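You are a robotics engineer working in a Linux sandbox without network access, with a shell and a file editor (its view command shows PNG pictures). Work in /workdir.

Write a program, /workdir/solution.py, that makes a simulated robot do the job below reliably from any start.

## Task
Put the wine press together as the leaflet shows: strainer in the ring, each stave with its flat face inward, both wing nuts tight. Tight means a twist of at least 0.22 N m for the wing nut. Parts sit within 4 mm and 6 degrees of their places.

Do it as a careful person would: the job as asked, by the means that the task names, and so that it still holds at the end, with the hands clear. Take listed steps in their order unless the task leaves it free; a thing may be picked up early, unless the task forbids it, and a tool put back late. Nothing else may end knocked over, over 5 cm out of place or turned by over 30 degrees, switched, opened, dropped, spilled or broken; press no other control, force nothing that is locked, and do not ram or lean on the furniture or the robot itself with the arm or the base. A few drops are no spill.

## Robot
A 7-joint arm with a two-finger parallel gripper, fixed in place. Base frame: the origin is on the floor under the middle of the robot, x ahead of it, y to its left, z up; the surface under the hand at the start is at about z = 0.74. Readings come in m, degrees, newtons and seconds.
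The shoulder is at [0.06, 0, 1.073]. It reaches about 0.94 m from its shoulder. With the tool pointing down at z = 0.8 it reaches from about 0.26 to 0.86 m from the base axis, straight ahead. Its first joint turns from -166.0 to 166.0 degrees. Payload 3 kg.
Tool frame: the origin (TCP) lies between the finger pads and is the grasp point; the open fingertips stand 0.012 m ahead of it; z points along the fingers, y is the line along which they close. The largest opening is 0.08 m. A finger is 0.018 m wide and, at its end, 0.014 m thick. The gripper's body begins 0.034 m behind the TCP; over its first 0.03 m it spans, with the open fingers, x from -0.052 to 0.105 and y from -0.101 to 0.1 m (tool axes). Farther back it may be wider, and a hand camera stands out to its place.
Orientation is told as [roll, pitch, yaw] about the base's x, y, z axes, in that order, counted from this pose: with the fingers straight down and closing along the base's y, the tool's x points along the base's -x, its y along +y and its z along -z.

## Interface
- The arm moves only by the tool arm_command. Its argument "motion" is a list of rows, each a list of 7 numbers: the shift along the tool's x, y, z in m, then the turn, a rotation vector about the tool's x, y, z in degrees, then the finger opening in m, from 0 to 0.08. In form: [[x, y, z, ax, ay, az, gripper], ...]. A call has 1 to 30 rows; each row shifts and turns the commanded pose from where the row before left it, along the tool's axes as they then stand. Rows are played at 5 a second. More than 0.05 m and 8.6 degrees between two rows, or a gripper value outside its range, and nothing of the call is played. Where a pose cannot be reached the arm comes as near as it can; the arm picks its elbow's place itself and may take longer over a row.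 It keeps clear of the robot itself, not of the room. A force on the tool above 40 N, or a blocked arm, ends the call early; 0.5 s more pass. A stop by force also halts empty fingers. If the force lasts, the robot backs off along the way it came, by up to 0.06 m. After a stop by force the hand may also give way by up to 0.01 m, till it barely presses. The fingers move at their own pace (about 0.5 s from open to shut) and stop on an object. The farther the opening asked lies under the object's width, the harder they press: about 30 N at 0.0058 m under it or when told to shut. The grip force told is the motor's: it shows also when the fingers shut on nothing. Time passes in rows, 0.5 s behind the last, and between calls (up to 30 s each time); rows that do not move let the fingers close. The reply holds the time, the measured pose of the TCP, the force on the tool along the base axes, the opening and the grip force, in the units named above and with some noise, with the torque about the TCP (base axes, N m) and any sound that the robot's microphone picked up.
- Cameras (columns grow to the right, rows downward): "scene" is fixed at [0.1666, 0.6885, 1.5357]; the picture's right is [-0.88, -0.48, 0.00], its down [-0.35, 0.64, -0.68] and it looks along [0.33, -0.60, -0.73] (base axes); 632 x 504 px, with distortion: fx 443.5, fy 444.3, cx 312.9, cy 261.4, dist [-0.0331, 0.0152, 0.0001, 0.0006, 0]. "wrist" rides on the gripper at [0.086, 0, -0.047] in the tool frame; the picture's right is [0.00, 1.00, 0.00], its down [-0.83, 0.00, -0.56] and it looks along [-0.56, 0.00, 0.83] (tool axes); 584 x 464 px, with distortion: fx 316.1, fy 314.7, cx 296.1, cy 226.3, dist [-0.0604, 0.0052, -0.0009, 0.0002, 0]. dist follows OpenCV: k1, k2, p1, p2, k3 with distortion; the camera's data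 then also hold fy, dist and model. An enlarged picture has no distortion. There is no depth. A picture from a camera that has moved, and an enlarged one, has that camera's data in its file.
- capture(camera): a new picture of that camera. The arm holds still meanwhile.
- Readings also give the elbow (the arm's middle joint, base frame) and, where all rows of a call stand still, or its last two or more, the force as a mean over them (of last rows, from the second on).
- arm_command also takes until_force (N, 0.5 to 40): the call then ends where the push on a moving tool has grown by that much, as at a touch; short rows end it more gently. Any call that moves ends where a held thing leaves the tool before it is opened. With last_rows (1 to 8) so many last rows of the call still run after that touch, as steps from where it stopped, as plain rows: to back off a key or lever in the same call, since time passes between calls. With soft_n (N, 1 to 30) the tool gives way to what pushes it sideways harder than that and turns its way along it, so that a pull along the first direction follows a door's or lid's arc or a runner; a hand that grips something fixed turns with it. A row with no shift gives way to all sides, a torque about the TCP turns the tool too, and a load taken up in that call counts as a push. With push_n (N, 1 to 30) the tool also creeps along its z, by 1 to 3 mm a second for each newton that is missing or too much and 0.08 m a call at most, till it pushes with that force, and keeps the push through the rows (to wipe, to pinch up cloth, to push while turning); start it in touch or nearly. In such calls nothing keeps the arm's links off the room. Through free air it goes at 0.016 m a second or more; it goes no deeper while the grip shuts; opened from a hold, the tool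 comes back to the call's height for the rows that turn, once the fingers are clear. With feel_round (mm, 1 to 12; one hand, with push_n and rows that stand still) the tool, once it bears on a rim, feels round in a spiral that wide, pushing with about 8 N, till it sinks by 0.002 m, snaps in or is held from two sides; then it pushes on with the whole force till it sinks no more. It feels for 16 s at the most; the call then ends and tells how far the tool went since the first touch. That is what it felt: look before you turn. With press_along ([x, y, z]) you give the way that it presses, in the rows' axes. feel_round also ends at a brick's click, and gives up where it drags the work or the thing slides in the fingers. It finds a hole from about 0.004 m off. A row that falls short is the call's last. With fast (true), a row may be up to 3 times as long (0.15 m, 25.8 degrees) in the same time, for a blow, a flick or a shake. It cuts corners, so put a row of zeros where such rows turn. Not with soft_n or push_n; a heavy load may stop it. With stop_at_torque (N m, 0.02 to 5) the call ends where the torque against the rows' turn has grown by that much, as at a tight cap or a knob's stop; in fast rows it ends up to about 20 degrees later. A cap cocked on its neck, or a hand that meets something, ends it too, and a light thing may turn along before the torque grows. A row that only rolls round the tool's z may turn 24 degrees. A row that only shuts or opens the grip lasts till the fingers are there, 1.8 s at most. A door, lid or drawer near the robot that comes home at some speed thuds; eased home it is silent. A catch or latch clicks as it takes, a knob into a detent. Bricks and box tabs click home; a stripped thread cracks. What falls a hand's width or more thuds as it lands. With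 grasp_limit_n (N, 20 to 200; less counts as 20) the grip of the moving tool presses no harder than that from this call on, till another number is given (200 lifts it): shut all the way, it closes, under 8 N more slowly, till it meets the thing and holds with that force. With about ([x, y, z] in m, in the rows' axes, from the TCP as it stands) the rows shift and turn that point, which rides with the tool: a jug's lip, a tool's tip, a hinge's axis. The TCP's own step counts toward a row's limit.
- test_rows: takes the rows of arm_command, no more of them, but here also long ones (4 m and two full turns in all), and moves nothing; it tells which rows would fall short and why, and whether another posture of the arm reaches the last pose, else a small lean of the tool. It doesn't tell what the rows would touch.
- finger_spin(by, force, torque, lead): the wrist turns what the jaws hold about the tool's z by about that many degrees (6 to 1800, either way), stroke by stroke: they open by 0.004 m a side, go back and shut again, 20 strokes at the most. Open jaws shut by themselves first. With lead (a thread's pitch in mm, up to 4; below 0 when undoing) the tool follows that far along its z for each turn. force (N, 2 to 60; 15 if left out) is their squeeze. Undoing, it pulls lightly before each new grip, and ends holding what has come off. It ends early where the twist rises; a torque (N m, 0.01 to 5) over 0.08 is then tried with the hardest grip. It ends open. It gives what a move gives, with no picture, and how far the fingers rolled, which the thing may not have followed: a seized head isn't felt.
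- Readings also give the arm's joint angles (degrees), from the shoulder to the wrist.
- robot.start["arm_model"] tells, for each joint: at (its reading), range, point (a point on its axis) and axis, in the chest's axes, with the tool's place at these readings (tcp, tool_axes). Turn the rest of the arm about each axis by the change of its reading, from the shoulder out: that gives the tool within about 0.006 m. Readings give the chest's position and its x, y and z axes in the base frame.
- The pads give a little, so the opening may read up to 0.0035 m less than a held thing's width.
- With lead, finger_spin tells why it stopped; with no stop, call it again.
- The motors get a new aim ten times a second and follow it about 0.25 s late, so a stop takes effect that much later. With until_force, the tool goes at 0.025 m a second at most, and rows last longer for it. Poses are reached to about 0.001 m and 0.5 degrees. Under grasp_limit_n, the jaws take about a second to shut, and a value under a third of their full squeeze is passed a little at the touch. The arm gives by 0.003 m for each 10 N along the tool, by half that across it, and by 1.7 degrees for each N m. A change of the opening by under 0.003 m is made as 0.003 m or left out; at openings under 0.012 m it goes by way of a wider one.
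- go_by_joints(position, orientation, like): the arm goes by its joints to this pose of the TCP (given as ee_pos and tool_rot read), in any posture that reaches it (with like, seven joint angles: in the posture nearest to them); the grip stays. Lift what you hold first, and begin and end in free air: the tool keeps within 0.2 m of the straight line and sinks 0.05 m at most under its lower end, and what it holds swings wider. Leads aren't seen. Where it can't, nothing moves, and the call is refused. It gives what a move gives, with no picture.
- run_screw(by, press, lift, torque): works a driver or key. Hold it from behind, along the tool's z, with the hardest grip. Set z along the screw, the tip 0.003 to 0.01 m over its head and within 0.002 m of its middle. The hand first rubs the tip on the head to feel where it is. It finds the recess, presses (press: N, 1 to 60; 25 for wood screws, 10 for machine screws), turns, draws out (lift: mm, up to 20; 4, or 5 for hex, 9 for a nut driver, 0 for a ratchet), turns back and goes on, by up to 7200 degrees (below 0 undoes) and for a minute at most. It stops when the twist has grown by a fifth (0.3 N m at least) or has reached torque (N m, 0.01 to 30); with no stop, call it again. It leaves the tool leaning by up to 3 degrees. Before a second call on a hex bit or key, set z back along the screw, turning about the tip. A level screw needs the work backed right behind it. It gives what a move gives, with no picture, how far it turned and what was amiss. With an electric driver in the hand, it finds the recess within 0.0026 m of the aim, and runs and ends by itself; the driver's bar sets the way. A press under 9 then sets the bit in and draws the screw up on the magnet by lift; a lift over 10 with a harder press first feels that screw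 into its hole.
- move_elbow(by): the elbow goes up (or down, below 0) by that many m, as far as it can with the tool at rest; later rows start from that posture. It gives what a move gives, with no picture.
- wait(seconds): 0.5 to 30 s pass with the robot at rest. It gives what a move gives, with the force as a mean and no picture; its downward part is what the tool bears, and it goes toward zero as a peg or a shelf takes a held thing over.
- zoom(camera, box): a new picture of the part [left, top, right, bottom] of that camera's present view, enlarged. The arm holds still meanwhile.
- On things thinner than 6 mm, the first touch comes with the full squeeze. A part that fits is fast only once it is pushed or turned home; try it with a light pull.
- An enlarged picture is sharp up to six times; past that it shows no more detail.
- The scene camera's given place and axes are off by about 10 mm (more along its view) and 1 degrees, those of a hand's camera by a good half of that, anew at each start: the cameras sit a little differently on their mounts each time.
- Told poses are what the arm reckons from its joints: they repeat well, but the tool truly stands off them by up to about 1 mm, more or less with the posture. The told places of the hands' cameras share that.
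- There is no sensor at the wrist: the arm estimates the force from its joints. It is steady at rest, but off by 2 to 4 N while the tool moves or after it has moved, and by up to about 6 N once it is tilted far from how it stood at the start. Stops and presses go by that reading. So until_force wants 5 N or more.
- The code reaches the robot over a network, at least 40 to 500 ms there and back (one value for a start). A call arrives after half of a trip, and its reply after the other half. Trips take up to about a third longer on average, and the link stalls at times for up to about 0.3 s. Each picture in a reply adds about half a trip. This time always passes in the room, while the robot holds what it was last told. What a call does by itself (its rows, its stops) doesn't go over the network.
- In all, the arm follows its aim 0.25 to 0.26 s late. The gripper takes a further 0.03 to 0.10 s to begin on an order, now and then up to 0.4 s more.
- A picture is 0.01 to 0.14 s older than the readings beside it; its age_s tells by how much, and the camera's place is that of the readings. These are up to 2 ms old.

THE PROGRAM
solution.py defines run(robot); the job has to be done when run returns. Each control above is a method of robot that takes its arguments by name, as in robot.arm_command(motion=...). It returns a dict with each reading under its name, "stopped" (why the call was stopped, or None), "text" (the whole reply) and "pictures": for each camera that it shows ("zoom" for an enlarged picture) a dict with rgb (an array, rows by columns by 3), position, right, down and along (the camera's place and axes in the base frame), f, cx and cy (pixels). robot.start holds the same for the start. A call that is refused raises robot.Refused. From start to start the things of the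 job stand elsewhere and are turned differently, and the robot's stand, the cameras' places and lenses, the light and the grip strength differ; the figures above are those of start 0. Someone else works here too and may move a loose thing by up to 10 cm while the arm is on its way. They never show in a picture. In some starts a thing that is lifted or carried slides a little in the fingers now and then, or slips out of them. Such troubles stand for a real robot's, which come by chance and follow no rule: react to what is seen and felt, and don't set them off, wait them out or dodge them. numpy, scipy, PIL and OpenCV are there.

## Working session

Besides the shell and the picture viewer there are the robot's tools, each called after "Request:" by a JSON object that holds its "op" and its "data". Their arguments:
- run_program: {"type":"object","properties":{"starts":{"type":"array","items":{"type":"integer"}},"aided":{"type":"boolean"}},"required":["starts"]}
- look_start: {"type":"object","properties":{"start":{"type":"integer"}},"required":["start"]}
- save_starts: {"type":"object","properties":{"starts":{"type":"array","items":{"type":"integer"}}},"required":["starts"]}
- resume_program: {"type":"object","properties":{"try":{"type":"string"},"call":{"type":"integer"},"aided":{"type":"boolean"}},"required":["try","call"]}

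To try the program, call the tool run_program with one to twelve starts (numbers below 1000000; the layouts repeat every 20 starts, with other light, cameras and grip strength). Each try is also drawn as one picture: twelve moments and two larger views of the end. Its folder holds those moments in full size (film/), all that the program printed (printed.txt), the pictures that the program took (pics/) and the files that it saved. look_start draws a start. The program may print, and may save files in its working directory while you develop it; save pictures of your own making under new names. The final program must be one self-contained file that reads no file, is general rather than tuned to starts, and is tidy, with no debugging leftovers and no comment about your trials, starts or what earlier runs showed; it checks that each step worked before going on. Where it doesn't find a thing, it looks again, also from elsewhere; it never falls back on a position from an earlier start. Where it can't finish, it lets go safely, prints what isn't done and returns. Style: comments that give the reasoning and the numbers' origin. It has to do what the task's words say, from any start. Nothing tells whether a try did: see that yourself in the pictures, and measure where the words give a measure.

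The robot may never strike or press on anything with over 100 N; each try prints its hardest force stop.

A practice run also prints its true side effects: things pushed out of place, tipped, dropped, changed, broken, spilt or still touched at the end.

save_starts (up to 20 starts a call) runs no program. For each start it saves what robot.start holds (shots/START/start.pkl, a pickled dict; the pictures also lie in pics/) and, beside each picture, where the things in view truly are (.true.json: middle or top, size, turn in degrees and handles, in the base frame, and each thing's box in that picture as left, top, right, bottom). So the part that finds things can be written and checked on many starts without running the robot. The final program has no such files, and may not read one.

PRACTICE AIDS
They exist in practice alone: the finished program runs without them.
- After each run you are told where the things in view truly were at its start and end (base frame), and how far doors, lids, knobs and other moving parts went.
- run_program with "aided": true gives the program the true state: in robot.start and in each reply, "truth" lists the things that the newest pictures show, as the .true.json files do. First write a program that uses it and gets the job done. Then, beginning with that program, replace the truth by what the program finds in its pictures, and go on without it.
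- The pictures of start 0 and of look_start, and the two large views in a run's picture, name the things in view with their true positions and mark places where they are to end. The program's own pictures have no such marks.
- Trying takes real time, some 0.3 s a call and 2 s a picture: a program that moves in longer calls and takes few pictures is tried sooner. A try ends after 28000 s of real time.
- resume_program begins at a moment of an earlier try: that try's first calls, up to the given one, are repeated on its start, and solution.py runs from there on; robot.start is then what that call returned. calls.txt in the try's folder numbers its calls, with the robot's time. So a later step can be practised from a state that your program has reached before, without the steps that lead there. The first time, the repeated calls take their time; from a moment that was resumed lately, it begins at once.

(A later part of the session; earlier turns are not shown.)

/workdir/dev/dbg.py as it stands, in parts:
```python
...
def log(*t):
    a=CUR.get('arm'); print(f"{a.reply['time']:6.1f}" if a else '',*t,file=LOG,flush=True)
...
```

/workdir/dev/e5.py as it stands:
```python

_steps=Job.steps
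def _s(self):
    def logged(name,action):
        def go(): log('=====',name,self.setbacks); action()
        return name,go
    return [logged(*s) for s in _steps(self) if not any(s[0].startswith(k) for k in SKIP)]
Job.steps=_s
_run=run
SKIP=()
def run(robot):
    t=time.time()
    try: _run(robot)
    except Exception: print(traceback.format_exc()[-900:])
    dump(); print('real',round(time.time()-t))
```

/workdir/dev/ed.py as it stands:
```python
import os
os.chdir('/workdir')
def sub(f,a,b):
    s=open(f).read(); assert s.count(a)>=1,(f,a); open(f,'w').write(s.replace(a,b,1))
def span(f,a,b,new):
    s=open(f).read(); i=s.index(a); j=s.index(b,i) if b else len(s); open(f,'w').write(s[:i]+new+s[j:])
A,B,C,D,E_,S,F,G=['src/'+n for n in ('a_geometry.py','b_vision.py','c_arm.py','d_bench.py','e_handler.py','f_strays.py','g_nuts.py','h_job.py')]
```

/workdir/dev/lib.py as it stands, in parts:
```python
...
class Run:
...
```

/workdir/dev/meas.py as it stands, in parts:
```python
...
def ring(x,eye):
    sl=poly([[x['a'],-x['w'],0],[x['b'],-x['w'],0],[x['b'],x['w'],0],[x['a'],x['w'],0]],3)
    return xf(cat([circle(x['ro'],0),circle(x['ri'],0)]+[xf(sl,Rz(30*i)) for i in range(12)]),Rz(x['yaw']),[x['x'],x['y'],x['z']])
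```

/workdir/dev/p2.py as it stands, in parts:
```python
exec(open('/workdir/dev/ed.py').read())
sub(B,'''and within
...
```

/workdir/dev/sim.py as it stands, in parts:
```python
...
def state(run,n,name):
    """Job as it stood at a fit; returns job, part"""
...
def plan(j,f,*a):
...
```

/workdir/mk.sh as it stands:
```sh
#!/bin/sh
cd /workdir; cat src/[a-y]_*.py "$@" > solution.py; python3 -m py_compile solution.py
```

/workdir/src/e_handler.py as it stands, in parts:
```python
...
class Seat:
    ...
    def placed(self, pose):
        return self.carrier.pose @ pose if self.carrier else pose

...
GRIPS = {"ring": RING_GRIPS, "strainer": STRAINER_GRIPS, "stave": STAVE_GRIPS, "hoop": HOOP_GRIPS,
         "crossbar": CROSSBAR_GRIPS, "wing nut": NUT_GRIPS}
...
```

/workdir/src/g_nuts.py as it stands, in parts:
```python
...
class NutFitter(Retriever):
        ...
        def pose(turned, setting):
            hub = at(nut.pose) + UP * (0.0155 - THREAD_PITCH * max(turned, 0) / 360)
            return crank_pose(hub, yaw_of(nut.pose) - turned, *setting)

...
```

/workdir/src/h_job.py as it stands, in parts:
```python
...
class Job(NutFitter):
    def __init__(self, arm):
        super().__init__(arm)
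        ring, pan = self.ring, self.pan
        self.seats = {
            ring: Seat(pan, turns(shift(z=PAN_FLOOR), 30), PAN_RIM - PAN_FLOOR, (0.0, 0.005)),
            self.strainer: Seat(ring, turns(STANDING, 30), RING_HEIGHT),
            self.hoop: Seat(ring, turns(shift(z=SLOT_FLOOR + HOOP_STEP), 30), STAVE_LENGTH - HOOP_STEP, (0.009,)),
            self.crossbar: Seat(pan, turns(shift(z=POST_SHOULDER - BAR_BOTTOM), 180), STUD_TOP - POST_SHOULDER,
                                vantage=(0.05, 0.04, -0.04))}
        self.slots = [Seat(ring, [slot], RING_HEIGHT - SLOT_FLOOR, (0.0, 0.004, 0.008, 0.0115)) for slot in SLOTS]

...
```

```bash
cd /workdir; grep "=====" runs/028_start0/log.txt; awk '/===== hoop 0/{f=1} f' runs/028_start0/log.txt | cut -c1-200 | head -90
```

```text
   0.0 ===== finding the parts 0
 105.7 ===== ring 0
 151.7 ===== strainer 0
 177.3 ===== strainer 1
 224.6 ===== stave 1 0
 271.2 ===== stave 2 0
 322.6 ===== stave 3 0
 371.6 ===== stave 4 0
 427.4 ===== stave 5 0
 475.6 ===== stave 6 0
 530.9 ===== stave 7 0
 578.1 ===== stave 8 0
 625.5 ===== stave 9 0
 668.9 ===== stave 10 0
 717.4 ===== stave 11 0
 765.6 ===== stave 12 0
 820.0 ===== hoop 0
1083.0 ===== hoop 1
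1239.8 ===== hoop 2
1503.8 ===== hoop 3
1703.0 ===== hoop 4
1875.2 ===== hoop 5
2154.2 ===== hoop 6
2358.9 ===== hoop 7
2652.5 ===== hoop 8
2781.9 ===== hoop 9
 820.0 ===== hoop 0
 820.0 !! choose no pose of the hand is both in reach and clear
 820.0 !! take no pose of the hand is both in reach and clear
 820.0   choose 0.8s cost 0 open 0.019 [[0.46, 19.8, 0.0, -0.0], [0.46, 17.47, 0.0, -0.0]]
 826.3 review  1s True
 826.3   fit 217_hoop pic 162  0.87 [-0.3  2.3 -0.2][0. 0. 0.] [[0.3882 0.3663 0.7401] yaw 0.0 lean 0.0]
 832.0   fit 218_hoop pic 163  0.89 [-0.4 -0.3 -0.1][0. 0. 0.] [[0.3878 0.366  0.74  ] yaw 0.0 lean 0.0]
 836.3   feel False left [-0.8  0.2  0.1] | p [0.3249 0.3829 0.7599] pol [20. -0.  0.] F [-0.3, 0.0, 0.5] T [-0.15, 0.07, -0.07] w 0.0186 
 838.6   grip 0.0 30.0 | p [0.3248 0.3829 0.7599] pol [20. -0.  0.] F [-0.4, 0.0, 0.7] T [-0.15, 0.05, -0.07] w 0.0042 
 840.2 take hoop 16s 
 840.2   choose 0.4s cost 0 open 0.010 [[0.46, 17.47, -0.22, 0.04]]
 844.0   fit 219_hoop pic 164 HELD 0.94 [-0.6 -0.2 -0.1][ 0.2  0.3 -0. ] [[0.3679 0.3677 0.9513] yaw -0.1 lean 0.1]
 844.0 review  1s True
 844.0 bring  6s 
 850.3   feel False left [ 0.2 -0.2 -0.1] | p [0.3052 0.3854 0.7671] pol [17. -1. -0.] F [0.5, 1.2, 0.7] T [-0.08, 0.1, -0.12] w 0.0042 
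 851.4   fit 220_hoop pic 166 HELD 0.92 [ 0.  -0.1 -0.5][-0.1  0.1 -0. ] [[0.3684 0.3678 0.7469] yaw 0.0 lean 0.1]
 853.9   feel False left [ 0.3 -0.2 -1.3] | p [0.3051 0.3855 0.7598] pol [17. -1. -0.] F [-0.7, 0.7, 4.9] T [-0.01, 0.02, -0.12] w 0.0042 
 855.0 set_in  19s 
 857.5   grip 0.016 0.0 | p [0.305  0.3855 0.7598] pol [17. -1. -0.] F [-0.2, 1.5, 2.1] T [-0.12, 0.03, -0.13] w 0.0163 
 858.9 let_go  3s 
 858.9   choose 0.2s cost 0 open 0.016 [[0.52, 0.05, -0.03, 34.0]]
 863.4   fit 221_hoop pic 167  0.98 [ 0.2 -0.2  0.9][-0. -0.  0.] [[0.3685 0.3678 0.7404] yaw 0.0 lean 0.1]
 863.4   fit 222_hoop pic 167  0.98 [ 0.1 -0.2  0.2][0. 0. 0.] [[0.3685 0.3678 0.7405] yaw 0.0 lean 0.0]
 863.4 identify hoop 3s True
 863.4 identify hoop 3s True
 863.4 identify hoop 3s True
 863.4 find hoop 3s 
 863.4 find hoop 3s 
 863.4 set_down hoop 42s 
 863.4 !! choose no pose of the hand is both in reach and clear
 863.4 !! take no pose of the hand is both in reach and clear
 863.4   choose 0.7s cost 0 open 0.019 [[0.48, 2.88, 0.11, -0.03], [0.48, 2.89, 0.0, -0.0]]
 868.6   fit 223_crossbar pic 168  0.87 [ 0.2 -0.8 -0.5][ 0.   0.  -0.1] [[0.5729 0.296  0.7394] yaw 99.8 lean 0.0]
 868.6 review  1s True
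 868.6   fit 224_hoop pic 169  0.89 [-0.3  0.5 -0.2][-0. -0.  0.] [[0.3682 0.3683 0.7402] yaw 0.0 lean 0.1]
 874.4   fit 225_hoop pic 170  0.88 [ 0.  -0.3  0.1][-0. -0.  0.] [[0.3682 0.368  0.7403] yaw 0.0 lean 0.1]
 878.7   feel False left [ 0.2  0.  -0.5] | p [0.4146 0.3213 0.7607] pol [3. 0. 0.] F [1.0, 0.7, 1.3] T [-0.04, 0.14, -0.25] w 0.0192 
 881.0   grip 0.0 30.2 | p [0.4147 0.3212 0.7608] pol [3. 0. 0.] F [1.0, 0.6, 1.2] T [-0.06, 0.09, -0.25] w 0.0042 
 882.5 take hoop 12s 
 882.5   choose 0.4s cost 0 open 0.010 [[0.48, 3.09, 0.09, 0.04]]
 886.1   fit 226_hoop pic 171 HELD 0.87 [ 0.3 -0.   0.2][-0.2  0.   0. ] [[0.3684 0.3677 0.9515] yaw 0.0 lean 0.2]
 886.1   fit 227_crossbar pic 172  0.89 [ 0.3 -0.7 -0.5][ 0.   0.  -0.1] [[0.573  0.296  0.7394] yaw 99.8 lean 0.0]
 886.1 review  1s True
 886.1 bring  5s 
 892.4   feel False left [-1.  -0.6 -0.5] | p [0.4157 0.3215 0.768 ] pol [ 3.  0. -0.] F [0.3, 1.0, 0.2] T [-0.11, 0.0, -0.19] w 0.0042 
 893.5   fit 228_hoop pic 173 HELD 0.93 [-0.3  0.1 -0.5][ 0.1 -0.1 -0. ] [[0.3691 0.3683 0.7476] yaw 0.0 lean 0.2]
 896.0   feel False left [-0.5 -0.3 -1.6] | p [0.4156 0.3212 0.7606] pol [ 3.  1. -0.] F [-0.6, 0.9, 4.9] T [-0.18, -0.14, -0.12] w 0.0042 
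 897.2 set_in  17s 
 899.6   grip 0.016 0.1 | p [0.4154 0.321  0.7606] pol [ 3.  1. -0.] F [-0.2, 1.2, 1.5] T [-0.17, -0.05, -0.12] w 0.0163 
 901.2 let_go  3s 
 901.2   choose 0.2s cost 0 open 0.016 [[0.52, 0.05, -0.03, 34.0]]
 905.5   fit 229_hoop pic 174  0.96 [ 0.3 -0.4  0.4][ 0. -0. -0.] [[0.3692 0.3677 0.7406] yaw 0.0 lean 0.3]
 905.5   fit 230_hoop pic 174  0.96 [ 0.2 -0.4  0.3][0. 0. 0.] [[0.3692 0.3677 0.7406] yaw 0.0 lean 0.0]
 905.5 identify hoop 3s True
 905.5 identify hoop 3s True
 905.5 identify hoop 3s True
 905.5 find hoop 3s 
 905.5 find hoop 3s 
 905.5 set_down hoop 34s 
 905.5 !! choose no pose of the hand is both in reach and clear
 905.5 !! take no pose of the hand is both in reach and clear
 905.5   choose 0.7s cost 0 open 0.019 [[0.48, 2.95, 0.25, -0.07], [0.48, 2.89, 0.0, -0.0]]
 910.7   fit 231_crossbar pic 175  0.85 [ 0.1 -0.6 -0.6][ 0.   0.  -0.1] [[0.5728 0.2961 0.7393] yaw 99.8 lean 0.0]
 910.7 review  1s True
 910.7   fit 232_hoop pic 176  0.88 [-0.3  0.4 -0.6][ 0. -0. -0.] [[0.3689 0.3681 0.74  ] yaw 0.0 lean 0.3]
 916.5   fit 233_hoop pic 177  0.88 [ 0.1 -0.3 -0. ][ 0. -0. -0.] [[0.369  0.3679 0.74  ] yaw 0.0 lean 0.3]
 920.9   feel False left [0.1 0.3 0.2] | p [0.4156 0.3209 0.7595] pol [ 3.  0. -0.] F [0.6, 2.3, 2.3] T [-0.22, -0.09, -0.14] w 0.0192 
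 923.2   grip 0.0 30.2 | p [0.4157 0.3209 0.7596] pol [ 3.  0. -0.] F [0.6, 2.3, 2.4] T [-0.21, -0.13, -0.13] w 0.0042 
 924.5 take hoop 16s 
 924.5   choose 0.5s cost 0 open 0.010 [[0.48, 2.99, -0.04, -0.12]]
 928.1   fit 234_hoop pic 178 HELD 0.91 [ 0.3 -0.2 -0.3][-0.4 -0.1 -0. ] [[0.3695 0.3674 0.9509] yaw -0.0 lean 0.2]
 928.1   fit 235_crossbar pic 179  0.87 [ 0.  -0.9 -0.5][ 0.   0.  -0.1] [[0.5727 0.2958 0.7394] yaw 99.8 lean 0.0]
 928.1 review  1s True
 928.1 bring  6s 
 934.5   feel False left [0.  0.3 0. ] | p [0.4148 0.3207 0.7671] pol [ 3.  0. -0.] F [0.7, 0.7, 1.6] T [-0.03, -0.1, -0.1] w 0.0042 
 935.6   fit 236_hoop pic 180 HELD 0.94 [ 0.3  0.5 -0. ][ 0.  -0.2 -0. ] [[0.3687 0.3676 0.7472] yaw -0.0 lean 0.3]
 940.1   feel True left [-0.1 -0.1 -1.8] | p [0.4147 0.3206 0.7598] pol [ 3.  1. -0.] F [-0.6, 0.4, 2.2] T [0.04, -0.1, -0.1] w 0.0042 stopped in row 1: the force on the tool changed by
 941.2 set_in  23s 
 943.5   grip 0.016 0.1 | p [0.4148 0.3206 0.7598] pol [ 3.  1. -0.] F [-0.4, 0.9, 1.8] T [0.02, -0.05, -0.11] w 0.0163 
 945.0 let_go  2s 
 945.0   choose 0.3s cost 0 open 0.016 [[0.52, 0.05, -0.03, 34.0]]
 949.4   fit 237_hoop pic 181  0.98 [-0.2 -0.2  0.4][-0.  0.  0.] [[0.3685 0.3676 0.7406] yaw -0.0 lean 0.1]
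 949.4   fit 238_hoop pic 181  0.98 [-0.3 -0.2  0.3][0. 0. 0.] [[0.3685 0.3676 0.7406] yaw 0.0 lean 0.0]
 949.4 identify hoop 4s True
 949.4 identify hoop 4s True
 949.4 identify hoop 4s True
 949.4 find hoop 4s 
 949.4 find hoop 4s 
 949.4 set_down hoop 45s 
 949.4 !! choose no pose of the hand is both in reach and clear
```

```bash
cd /workdir && sed -i 's/STAVE_LENGTH - HOOP_STEP, (0.009,))/STAVE_LENGTH - HOOP_STEP, (0.01, 0.0115))/' src/h_job.py && cat > dev/t17.py <<'EOF'
from sim import *
for run in ('028_start0','028_start6'):
    R=Run(run); fs=[f for f in R.fits if f[1]=='hoop' and f[3]>.6]
    j,p=state(run,fs[0][0],'hoop')
    print([round((s.pose[2,3]-j.ring.pose[2,3])*1e3,1) for s in j.staves])
    plan(j,j.take,p,GRIPS['hoop'],j.seats[p])
    p.pose=j.seats[p].placed(j.seats[p].poses[0])
    plan(j,j.take,j.crossbar,GRIPS['crossbar'],j.seats[j.crossbar])
EOF
cd dev && python3 t17.py; cd ..; awk '/===== stave 3 0/{f=1} /===== stave 4 0/{f=0} f' runs/028_start0/log.txt | cut -c1-170; grep -n -E "inspect|press|!!" runs/028_start0/log.txt | head -30
```

```text
[np.float64(4.1), np.float64(4.3), np.float64(4.0), np.float64(4.2), np.float64(4.3), np.float64(3.7), np.float64(4.3), np.float64(4.3), np.float64(3.9), np.float64(4.6), np.float64(4.4), np.float64(4.1)]
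  options 1152 0.4 s cost 6 open 0.0189 [[0.47, 19.6, 0.0, -0.0], [0.38, 102.19, 0.06, 0.12]]
  options 12 0.1 s cost 0 open 0.04 [[0.59, 69.8, 0.0, -0.0], [0.44, 25.74, 0.0, -0.0]]
[np.float64(3.9), np.float64(4.1), np.float64(4.2), np.float64(3.9), np.float64(3.7), np.float64(3.8), np.float64(4.2), np.float64(4.2), np.float64(4.4), np.float64(4.2), np.float64(4.4), np.float64(3.9)]
  options 1152 0.4 s cost 6 open 0.0189 [[0.63, 159.24, 0.0, 0.0], [0.57, 133.94, 0.14, -0.14]]
  options 12 0.1 s cost 0 open 0.04 [[0.72, 80.55, 0.0, -0.0], [0.53, 183.08, -0.0, 0.0]]
 322.6 ===== stave 3 0
 322.6   choose 1.3s cost 18 open 0.018 [[0.65, -37.27, -0.0, -0.0], [0.49, 112.53, 0.07, 0.12]]
 328.2   fit 091_rack pic 61  0.95 [-0.4  0.3 -0.6][ 0.   0.  -0.2] [[ 0.5369 -0.3583  0.7395] yaw 18.0 lean 0.0]
 328.2 review  1s True
 328.2   fit 092_stave pic 62  0.93 [-0.1 -0.4 -0.5][ 0.   0.  -0.1] [[ 0.5954 -0.3694  0.7456] yaw -162.0 lean 0.0]
 333.1   fit 093_stave pic 63  0.98 [ 0.1  0.5 -0.4][-0.3  0.1  0.1] [[ 0.5954 -0.3689  0.7453] yaw -161.9 lean 0.3]
 337.4   feel False left [-0.9  0.3 -0.2] | p [ 0.5964 -0.3696  0.849 ] pol [-37.   0.   0.] F [0.3, 1.8, 2.8] T [-0.14, 0.0, -0.07] w 0.0186 
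 339.6   grip 0.0 29.6 | p [ 0.5963 -0.3695  0.8489] pol [-37.   0.   0.] F [0.3, 1.8, 2.7] T [-0.15, -0.02, -0.08] w 0.0093 
 341.2 take stave 15s 
 341.2   choose 0.5s cost 6 open 0.015 [[0.49, 112.77, 0.09, -0.05]]
 349.5   fit 094_stave pic 64 HELD 0.89 [-0.3  1.4 -1.5][ 0.2 -0.3  0. ] [[ 0.5528 -0.0161  0.9509] yaw 20.6 lean 0.3]
 349.5   fit 095_pan pic 65  0.88 [-0.1  0.1  0.2][0. 0. 0.] [[ 0.5006 -0.0376  0.7397] yaw 20.9 lean 0.0]
 349.5   fit 096_crossbar pic 65  0.83 [ 0.7 -0.  -0.1][ 0.   0.  -0.2] [[0.5734 0.2967 0.7398] yaw 99.7 lean 0.0]
 349.5 review  1s True
 349.5   fit 097_ring pic 66  0.98 [-0.3  0.4  0.3][-0.  -0.   0.3] [[ 0.5004 -0.0368  0.7854] yaw -39.2 lean 0.1]
 349.5 bring  11s 
 357.9   feel False left [0.7 0.2 1.3] | p [ 0.5537 -0.0174  0.9161] pol [113.  -0.   0.] F [0.7, 2.0, 1.4] T [-0.32, 0.15, -0.07] w 0.0093 
 359.1   fit 098_stave pic 67 HELD 0.64 [0. 0. 0.][-0. -0.  0.] [[ 0.553  -0.0166  0.8112] yaw 20.9 lean 0.2]
 359.1   fit 099_stave pic 67 HELD 0.62 [0.  0.  0.1][-0. -0.  0.] [[ 0.553  -0.0166  0.8113] yaw 20.9 lean 0.2]
 359.1   fit 100_stave pic 67 HELD 0.62 [ 0.   0.  12.1][-0. -0.  0.] [[ 0.553  -0.0166  0.8113] yaw 20.9 lean 0.2]
 359.1   fit 101_ring pic 68  0.99 [ 0.2 -0.4  0.2][-0. -0.  0.] [[ 0.5006 -0.0372  0.7855] yaw -39.2 lean 0.1]
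 363.8   feel False left [ 0.  -0.6 -0.5] | p [ 0.5546 -0.017   0.9065] pol [113.  -0.   0.] F [-0.3, -0.2, 1.0] T [0.02, -0.03, -0.12] w 0.0093 
 364.9   fit 102_stave pic 69 HELD 0.71 [0.  0.  0.2][-0. -0.  0.] [[ 0.5538 -0.0163  0.8017] yaw 20.9 lean 0.2]
 364.9   fit 103_stave pic 69 HELD 0.7 [0.  0.  0.3][-0. -0.  0.] [[ 0.5538 -0.0163  0.8017] yaw 20.9 lean 0.2]
 364.9   fit 104_stave pic 69 HELD 0.72 [ 0.   0.  12.2][-0. -0.  0.] [[ 0.5538 -0.0163  0.8016] yaw 20.9 lean 0.2]
 364.9 set_in  26s 
 367.8   grip 0.016 0.2 | p [ 0.5546 -0.0171  0.9065] pol [113.  -0.   0.] F [-0.3, -0.1, 1.1] T [0.01, -0.03, -0.11] w 0.0163 
 369.3 let_go  5s 
 371.6   fit 105_stave pic 70  0.95 [-0.5  0.1  0.1][ 0.3  0.1 -0.2] [[ 0.5534 -0.0168  0.7895] yaw 20.6 lean 0.5]
 371.6   fit 106_stave pic 70  0.95 [-0.5 -0.1 -5.3][ 0.5  0.1 -0.2] [[ 0.5534 -0.0171  0.7902] yaw 20.6 lean 0.6]
 371.6 inspect stave 2s (array([-0.0002, -0.0005,  0.0007]), np.float64(0.520071674928985))
105: 151.7 inspect ring 3s (array([0.0003, 0.0005, 0.0004]), np.float64(0.17893425854577164))
120: 174.6 !! bring the arm did not get to its aim (stopped in row 3: the held thing left the tool; the commanded pose is now the measured one)
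121: 174.6 !! set_in the arm did not get to its aim (stopped in row 3: the held thing left the tool; the commanded pose is now the measured one)
154: 224.6 inspect strainer 2s (array([-0.0003,  0.0001, -0.0007]), np.float64(0.1597941528433918))
181: 271.2 inspect stave 2s (array([-0.0005,  0.0003,  0.    ]), np.float64(0.538276300435375))
209: 322.6 inspect stave 2s (array([-0.0004,  0.0005,  0.0004]), np.float64(0.5343096365203768))
240: 371.6 inspect stave 2s (array([-0.0002, -0.0005,  0.0007]), np.float64(0.520071674928985))
269: 427.4 inspect stave 2s (array([ 0.    , -0.0013,  0.0001]), np.float64(0.49764845005086383))
296: 475.6 inspect stave 2s (array([ 0.    , -0.0004, -0.0004]), np.float64(0.9066523335943772))
325: 530.9 inspect stave 2s (array([ 0.0006, -0.    ,  0.0003]), np.float64(0.6010155226570485))
352: 578.1 inspect stave 2s (array([0.0003, 0.0001, 0.0002]), np.float64(0.5137860596403987))
379: 625.5 inspect stave 2s (array([ 0.0004, -0.0001,  0.0001]), np.float64(0.7265296491615879))
405: 668.9 inspect stave 2s (array([-0.0003,  0.0004, -0.    ]), np.float64(0.4308128201689591))
438: 717.4 inspect stave 2s (array([-0.0004,  0.0007, -0.0001]), np.float64(1.3026538404871053))
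464: 765.6 inspect stave 4s (array([-0.0001, -0.    ,  0.0003]), np.float64(0.46679667679033227))
493: 820.0 inspect stave 3s (array([-0.0003,  0.0008,  0.0003]), np.float64(0.6397066705970894))
495: 820.0 !! choose no pose of the hand is both in reach and clear
496: 820.0 !! take no pose of the hand is both in reach and clear
523: 863.4 !! choose no pose of the hand is both in reach and clear
524: 863.4 !! take no pose of the hand is both in reach and clear
553: 905.5 !! choose no pose of the hand is both in reach and clear
554: 905.5 !! take no pose of the hand is both in reach and clear
583: 949.4 !! choose no pose of the hand is both in reach and clear
584: 949.4 !! take no pose of the hand is both in reach and clear
613: 992.9 !! choose no pose of the hand is both in reach and clear
614: 992.9 !! take no pose of the hand is both in reach and clear
643:1036.6 !! choose no pose of the hand is both in reach and clear
644:1036.6 !! take no pose of the hand is both in reach and clear
675:1083.0 !! choose no pose of the hand is both in reach and clear
676:1083.0 !! take no pose of the hand is both in reach and clear
```

```bash
cd /workdir && grep "=====" runs/028_start6/log.txt | head -20; grep -n -E "inspect|press|!!|UNTW" runs/028_start6/log.txt | head -30 | cut -c1-170;  awk '/===== stave 10 0/{f=1} /===== stave 11 0/{f=0} f' runs/028_start6/log.txt | cut -c1-170 | grep -v "fit  *pic"
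```

```text
   0.0 ===== finding the parts 0
  95.1 ===== ring 0
 139.5 ===== strainer 0
 182.2 ===== stave 1 0
 239.0 ===== stave 2 0
 293.1 ===== stave 3 0
 344.1 ===== stave 4 0
 389.1 ===== stave 5 0
 449.9 ===== stave 6 0
 496.6 ===== stave 7 0
 550.4 ===== stave 8 0
 608.2 ===== stave 9 0
 664.7 ===== stave 10 0
 685.4 ===== stave 10 1
 793.5 ===== stave 11 0
 843.3 ===== stave 12 0
 900.9 ===== hoop 0
1160.1 ===== hoop 1
1349.5 ===== hoop 2
1611.0 ===== hoop 3
104: 139.5 inspect ring 2s (array([ 0.0005, -0.0001,  0.0007]), np.float64(0.2913660378116842))
128: 182.2 inspect strainer 3s (array([ 0.0002,  0.0005, -0.0007]), np.float64(0.4315428367425942))
161: 239.0 inspect stave 2s (array([0.0003, 0.0004, 0.0005]), np.float64(0.7891787039443555))
191: 293.1 inspect stave 2s (array([-0.0011, -0.0006,  0.0003]), np.float64(0.7984789687413807))
222: 344.1 inspect stave 2s (array([-0.0008, -0.0003, -0.0001]), np.float64(0.5758431653230788))
248: 389.1 inspect stave 3s (array([-0.0002, -0.0006,  0.0003]), np.float64(0.6825558818553441))
289: 449.9 inspect stave 2s (array([ 0.0004, -0.0006, -0.0005]), np.float64(0.40490941507882433))
324: 496.6 inspect stave 2s (array([-0.0001,  0.0001, -0.0003]), np.float64(0.6679469694315624))
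355: 550.4 inspect stave 2s (array([0.0011, 0.0001, 0.    ]), np.float64(1.0031083271383383))
387: 608.2 inspect stave 2s (array([-0.0001, -0.0001,  0.0002]), np.float64(0.18522006589319973))
419: 664.7 inspect stave 2s (array([ 0.0002, -0.0003, -0.0001]), np.float64(0.16379737997506053))
430: 682.8 !! take the arm did not get to its aim (stopped in row 4: the held thing left the tool; the commanded pose is now the measured one)
483: 793.5 inspect stave 2s (array([0.0007, 0.0002, 0.0002]), np.float64(0.3393124272712383))
512: 843.3 inspect stave 2s (array([0.0001, 0.0006, 0.0001]), np.float64(0.7522161470622101))
552: 900.9 inspect stave 2s (array([0.0008, 0.0007, 0.0003]), np.float64(0.4817789800438429))
554: 900.9 !! choose no pose of the hand is both in reach and clear
555: 900.9 !! take no pose of the hand is both in reach and clear
564: 928.9   UNTWIST [-0.1 -0.1  0.1][-0.2  0.1  0.1] [82.8, -1.7, 2.7, 128.5, -0.1, 53.2, -169.4] | p [0.1023 0.5162 1.0209] pol [170.  -0.  -0.] F [0.8, 1.1, -1.4] T [-
583: 951.0 !! choose no pose of the hand is both in reach and clear
584: 951.0 !! take no pose of the hand is both in reach and clear
611: 991.7 !! choose no pose of the hand is both in reach and clear
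612: 991.7 !! take no pose of the hand is both in reach and clear
639:1033.9 !! choose no pose of the hand is both in reach and clear
640:1033.9 !! take no pose of the hand is both in reach and clear
667:1075.2 !! choose no pose of the hand is both in reach and clear
668:1075.2 !! take no pose of the hand is both in reach and clear
695:1116.6 !! choose no pose of the hand is both in reach and clear
696:1116.6 !! take no pose of the hand is both in reach and clear
725:1160.1 !! choose no pose of the hand is both in reach and clear
726:1160.1 !! take no pose of the hand is both in reach and clear
 664.7 ===== stave 10 0
 664.7   choose 1.7s cost 18 open 0.018 [[0.67, 95.8, 0.0, 0.0], [0.47, 93.23, 0.15, -0.13]]
 670.3   fit 201_pan pic 137  0.94 [-1.1 -0.1  0.3][0.  0.  0.1] [[0.4592 0.3456 0.7399] yaw -136.1 lean 0.0]
 670.3   fit 202_rack pic 137  0.93 [ 0.4 -1.  -0.6][0.  0.  0.2] [[0.728  0.2784 0.7395] yaw 26.1 lean 0.0]
 670.3 review  1s True
 670.3   fit 203_stave pic 138  0.84 [ 0.1  0.3 -0.4][-0.4  0.  -0.2] [[0.6932 0.2319 0.7457] yaw -154.3 lean 0.4]
 675.1   fit 204_stave pic 139  0.87 [ 0.8 -0.5  0. ][0.2 0.2 0.1] [[0.694  0.2314 0.7457] yaw -154.2 lean 0.2]
 679.3   feel False left [-0.2 -0.1  0.2] | p [0.694  0.2311 0.849 ] pol [96.  0. -0.] F [1.9, 1.6, -1.2] T [-0.2, 0.32, 0.03] w 0.0196 
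 681.5   grip 0.0 31.4 | p [0.694  0.2311 0.8492] pol [96.  0. -0.] F [1.9, 1.6, -1.1] T [-0.21, 0.31, 0.03] w 0.0094 
 682.8   STOP 4 {} | p [0.6941 0.2308 0.8727] pol [96.  0. -0.] F [1.6, 0.9, -1.2] T [-0.2, 0.05, -0.04] w 0.0 stopped in row 4: the held thing left the tool; th
 682.8 !! take the arm did not get to its aim (stopped in row 4: the held thing left the tool; the commanded pose is now the measured one)
 685.4 recover  2s 
 685.4 ===== stave 10 1
 685.4   choose 0.2s cost 8 open 0.000 [[0.66, 0.02, -0.01, 19.0]]
 690.9   choose 0.3s cost 0 open 0.000 [[0.66, -81.19, 4.94, 0.77]]
 695.5   choose 0.3s cost 0 open 0.000 [[0.61, 51.49, 0.0, -0.0]]
 701.2   choose 0.2s cost 0 open 0.000 [[0.75, 166.45, -1.17, -4.86]]
 706.8   fit 205_stave pic 140  0.57 [-1.1  6.1 -6.6][-0.1  1.5  7.9] [[0.7299 0.154  0.7485] yaw 116.9 lean 90.9]
 706.8   fit 206_stave pic 140  0.56 [ 6.4  3.  -0.5][ 3.2  3.3 -5.9] [[0.7376 0.1505 0.7535] yaw 118.5 lean 93.4]
 706.8   fit 207_stave pic 140  0.8 [16.  -5.9 -0.6][ -1.2  -1.7 -22.8] [[0.6963 0.1976 0.7509] yaw 30.0 lean 88.5]
 706.8   fit 208_stave pic 140  0.64 [ 8.8  6.7 -2. ][ -2.5  -0.4 -16.8] [[0.6901 0.2107 0.7491] yaw -156.6 lean 88.2]
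 706.8   fit 209_stave pic 140  0.63 [ 8.3  0.7 -1.5][-1.9  1.5 -4.2] [[0.6899 0.2048 0.7485] yaw -153.6 lean 88.2]
 706.8   fit 210_stave pic 140  0.77 [-4.7 -3.  -0.5][0.  3.1 1.1] [[0.6883 0.2286 0.7456] yaw 27.0 lean 3.1]
 706.8   fit 211_stave pic 140  0.73 [-4.3 -2.4 -0.3][ 0.2  2.9 -0.7] [[0.6643 0.2796 0.7458] yaw 25.2 lean 2.9]
 706.8   fit 212_stave pic 140  0.66 [-4.2 -2.2 -0.2][ 0.3  2.7 -1. ] [[0.6399 0.3301 0.7459] yaw 24.9 lean 2.7]
 706.8 scan stave 39s 
 706.8   choose 9.6s cost 0 open 0.000 [[0.6, 7.88, 0.69, -4.95]]
 736.8   choose 0.2s cost 0 open 0.000 [[0.67, 96.65, -19.87, -2.31]]
 741.9   choose 0.2s cost 0 open 0.000 [[0.75, 186.23, -0.54, 4.97]]
 747.9   fit 213_stave pic 144  0.83 [0.8 0.4 0. ][ 0.1 -0.5 -0.2] [[0.6891 0.2289 0.7456] yaw 26.8 lean 2.6]
 747.9   fit 214_stave pic 144  0.87 [ 3.1  1.4 -0.1][-0.   1.9 -0.2] [[0.6914 0.2299 0.7454] yaw -153.2 lean 1.2]
 747.9   fit 215_stave pic 144  0.9 [ 1.4  0.9 -0.1][-0.1  0.9  0.2] [[0.6928 0.2308 0.7453] yaw -153.0 lean 0.3]
 747.9   fit 216_stave pic 144  0.81 [-2.2 -1.   0.1][0.  1.4 0.1] [[0.6892 0.229  0.7456] yaw 26.9 lean 2.5]
 747.9 identify stave 21s True
 747.9 identify stave 21s True
 747.9 find stave 60s 
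 747.9   choose 1.6s cost 18 open 0.018 [[0.67, 96.99, 0.16, 0.28], [0.47, 93.23, 0.15, -0.13]]
 754.5   fit 217_pan pic 147  0.94 [-1.1 -0.1  0.3][0.  0.  0.1] [[0.4592 0.3455 0.7399] yaw -136.0 lean 0.0]
 754.5   fit 218_rack pic 147  0.94 [ 0.6 -1.2 -0.5][0.  0.  0.1] [[0.7282 0.2783 0.7396] yaw 26.0 lean 0.0]
 754.5 review  1s True
 754.5   fit 219_stave pic 148  0.9 [0.5 0.4 0.8][-0.2  0.2 -0.3] [[0.6933 0.2312 0.7461] yaw -153.3 lean 0.4]
 759.4   fit 220_stave pic 149  0.87 [-0.1  0.4 -0.3][-0.2 -0.  -0.6] [[0.6933 0.2316 0.7458] yaw -153.9 lean 0.6]
 763.6   feel False left [-0.1  0.5 -0.1] | p [0.6939 0.2302 0.8494] pol [96.  0.  0.] F [1.2, 1.5, 0.7] T [-0.16, -0.05, -0.12] w 0.018 
 765.8   grip 0.0 30.7 | p [0.6938 0.2302 0.8496] pol [96.  0.  0.] F [1.2, 1.5, 0.9] T [-0.16, -0.05, -0.12] w 0.0094 
 767.3 take stave 15s 
 767.3   choose 0.4s cost 6 open 0.015 [[0.47, 93.28, 0.06, -0.22]]
 772.3   fit 221_stave pic 150 HELD 0.85 [ 0.2  0.4 -0.3][ 0.8 -0.  -0.2] [[0.419  0.3055 0.9505] yaw -136.7 lean 0.5]
 772.3   fit 222_pan pic 151  0.93 [-0.2  0.9 -0.1][ 0.  0. -0.] [[0.4601 0.3466 0.7395] yaw -136.2 lean 0.0]
 772.3   fit 223_crossbar pic 151  0.86 [-0.6  0.  -0. ][ 0.   0.  -0.2] [[0.3322 0.6703 0.7397] yaw 148.2 lean 0.0]
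 772.3 review  1s True
 772.3   fit 224_ring pic 152  0.98 [-0.3  0.1  0.4][-0.   0.   0.6] [[0.4601 0.3455 0.7855] yaw -45.8 lean 0.2]
 772.3 bring  7s 
 780.5   feel False left [-0.9 -0.4 -0.9] | p [0.4213 0.304  0.9173] pol [94.  1. -0.] F [0.7, 1.4, 1.4] T [-0.3, 0.15, 0.26] w 0.0094 
 781.5   fit 225_stave pic 153 HELD 0.8 [-0.1  0.   0.3][-0.5  0.  -0.1] [[0.42   0.3062 0.8137] yaw -135.8 lean 0.7]
 781.5   fit 226_ring pic 154  0.99 [-0.  -0.2 -0.2][-0.  0.  0.] [[0.4601 0.3452 0.7852] yaw -45.7 lean 0.2]
 785.9   feel False left [-0.6 -0.1 -0.1] | p [0.4205 0.304  0.9045] pol [94.  1. -0.] F [0.2, 0.8, 1.0] T [0.11, 0.05, -0.01] w 0.0094 
 787.0   fit 227_stave pic 155 HELD 0.86 [ 0.1  0.1 -0.1][-0.3  0.1 -0.1] [[0.4197 0.3057 0.8005] yaw -135.9 lean 0.6]
 787.0 set_in  25s 
 789.8   grip 0.016 0.0 | p [0.4205 0.3041 0.9046] pol [94.  0.  0.] F [0.4, -0.9, -1.3] T [0.02, -0.12, -0.05] w 0.0163 
 791.3 let_go  4s 
 793.5   fit 228_stave pic 156  0.94 [0.6 0.3 0.2][-0.2 -0.  -0.3] [[0.4198 0.3058 0.7893] yaw -136.0 lean 0.4]
 793.5   fit 229_stave pic 156  0.92 [ 0.7  0.3 -5.3][-0.3 -0.  -0.2] [[0.4199 0.3057 0.7897] yaw -135.9 lean 0.5]
 793.5 inspect stave 2s (array([0.0007, 0.0002, 0.0002]), np.float64(0.3393124272712383))
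```

```bash
cd /workdir && python3 - <<'EOF'
exec(open('/workdir/dev/ed.py').read())
sub('dev/e5.py',"def go(): log('=====',name,self.setbacks); action()","""def go():
            log('=====',name,self.setbacks)
            if self.setbacks>5 or self.arm.reply['time']>3000: raise RuntimeError('dev abort')
            action()""")
EOF
./mk.sh dev/dbg.py dev/e5.py
```

```text
(no output)
```

Request:
{"op": "run_program", "data": {"starts": [15,1]}}

```text
start 15: the program ran to its end; ended at 444 s after 334 calls; force stops 0; side effects: press stave is still touched; picture: runs/029_start15/film.png
truly, at the start (base frame, m): press pan middle [0.592, 0.445, 0.838], turned 46.0 degrees; stave ring middle [0.421, 0.298, 0.75], turned 39.0 degrees; round strainer middle [0.533, 0.175, 0.756], turned -175.0 degrees; oak stave middle [0.612, 0.257, 0.798], turned -135.0 degrees; oak stave middle [0.652, 0.217, 0.798], turned -135.0 degrees; oak stave middle [0.691, 0.178, 0.798], turned -135.0 degrees; oak stave middle [0.731, 0.138, 0.798], turned -135.0 degrees; oak stave middle [0.649, 0.294, 0.798], turned -135.0 degrees; oak stave middle [0.689, 0.254, 0.798], turned -135.0 degrees; oak stave middle [0.728, 0.214, 0.798], turned -135.0 degrees; oak stave middle [0.768, 0.175, 0.798], turned -135.0 degrees; oak stave middle [0.686, 0.331, 0.798], turned -135.0 degrees; oak stave middle [0.725, 0.291, 0.798], turned -135.0 degrees; oak stave middle [0.765, 0.251, 0.798], turned -135.0 degrees; oak stave middle [0.804, 0.211, 0.798], turned -135.0 degrees; basket hoop middle [0.086, 0.627, 0.749], turned -25.0 degrees
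truly, at the end (base frame, m): press pan middle [0.592, 0.445, 0.838], turned 46.0 degrees; stave ring middle [0.583, 0.452, 0.795], turned 108.0 degrees; round strainer middle [0.582, 0.451, 0.801], turned -126.0 degrees; oak stave middle [0.612, 0.257, 0.798], turned -135.0 degrees; oak stave middle [0.65, 0.215, 0.799], turned -135.0 degrees; oak stave middle [0.691, 0.178, 0.798], turned -135.0 degrees; oak stave middle [0.731, 0.138, 0.798], turned -135.0 degrees; oak stave middle [0.322, 0.367, 0.823], turned -60.0 degrees; oak stave middle [0.689, 0.254, 0.798], turned -135.0 degrees; oak stave middle [0.725, 0.211, 0.798], turned -135.0 degrees; oak stave middle [0.768, 0.175, 0.798], turned -135.0 degrees; oak stave middle [0.683, 0.327, 0.798], turned -135.0 degrees; oak stave middle [0.726, 0.291, 0.798], turned -135.0 degrees; oak stave middle [0.703, 0.235, 0.772], turned -83.0 degrees; oak stave middle [0.595, 0.51, 0.842], turned 78.0 degrees; basket hoop middle [0.086, 0.627, 0.749], turned -25.0 degrees
stave 2: the arm did not get to its aim (stopped in row 5: the held thing left the tool; the commanded pose is now the measured one)
stave 2: the stave met something on its way down
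stave 2: the stave met something on its way down
stave 2: the stave met something on its way down
stave 2: the stave met something on its way down
stave 2: the stave met something on its way down
stave 2: the stave met something on its way down
Traceback (most recent call last):
  File "solution.py", line 2155, in run
    try: _run(robot)
         ~~~~^^^^^^^
  File "solution.py", line 2073, in run
    undone = list(itertools.dropwhile(lambda step: job.persist(*step), job.steps()))
  File "solution.py", line 2073, in <lambda>
    undone = list(itertools.dropwhile(lambda step: job.persist(*step), job.steps()))
                                                   ~~~~~~~~~~~^^^^^^^
  File "solution.py", line 2052, in persist
    action()
    ~~~~~~^^
  File "solution.py", line 2146, in go
    if self.setbacks>5 or self.arm.reply['time']>3000: raise RuntimeError('dev abort')
                                                       ^^^^^^^^^^^^^^^^^^^^^^^^^^^^^^^
RuntimeError: dev abort

real 444

start 1: the program ran to its end; ended at 1450 s after 1005 calls; force stops 0; side effects: none; picture: runs/029_start1/film.png
truly, at the start (base frame, m): press pan middle [0.362, 0.441, 0.838], turned -58.0 degrees; stave ring middle [0.134, 0.536, 0.75], turned 140.0 degrees; round strainer middle [0.42, 0.196, 0.756], turned -21.0 degrees; oak stave middle [0.56, 0.258, 0.798], turned -128.0 degrees; oak stave middle [0.604, 0.223, 0.798], turned -128.0 degrees; oak stave middle [0.648, 0.189, 0.798], turned -128.0 degrees; oak stave middle [0.692, 0.154, 0.798], turned -128.0 degrees; oak stave middle [0.592, 0.299, 0.798], turned -128.0 degrees; oak stave middle [0.636, 0.264, 0.798], turned -128.0 degrees; oak stave middle [0.68, 0.23, 0.798], turned -128.0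 degrees; oak stave middle [0.724, 0.195, 0.798], turned -128.0 degrees; oak stave middle [0.624, 0.34, 0.798], turned -128.0 degrees; oak stave middle [0.668, 0.305, 0.798], turned -128.0 degrees; oak stave middle [0.712, 0.27, 0.798], turned -128.0 degrees; oak stave middle [0.756, 0.236, 0.798], turned -128.0 degrees; basket hoop middle [-0.02, 0.651, 0.749], turned -52.0 degrees
truly, at the end (base frame, m): press pan middle [0.362, 0.441, 0.838], turned -59.0 degrees; stave ring middle [0.373, 0.447, 0.795], turned 63.0 degrees; round strainer middle [0.373, 0.447, 0.801], turned 11.0 degrees; oak stave middle [0.375, 0.389, 0.842], turned -87.0 degrees; oak stave middle [0.346, 0.395, 0.842], turned -117.0 degrees; oak stave middle [0.314, 0.444, 0.842], turned -177.0 degrees; oak stave middle [0.341, 0.496, 0.842], turned 123.0 degrees; oak stave middle [0.324, 0.415, 0.842], turned -148.0 degrees; oak stave middle [0.321, 0.474, 0.842], turned 153.0 degrees; oak stave middle [0.399, 0.499, 0.842], turned 63.0 degrees; oak stave middle [0.431, 0.45, 0.842], turned 3.0 degrees; oak stave middle [0.37, 0.506, 0.842], turned 93.0 degrees; oak stave middle [0.422, 0.479, 0.842], turned 33.0 degrees; oak stave middle [0.425, 0.42, 0.842], turned -27.0 degrees; oak stave middle [0.404, 0.398, 0.842], turned -57.0 degrees; basket hoop middle [0.373, 0.447, 0.887], turned -109.0 degrees
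wing nut 2: the stud is no longer where it was
The wine press is assembled.
real 1559
```

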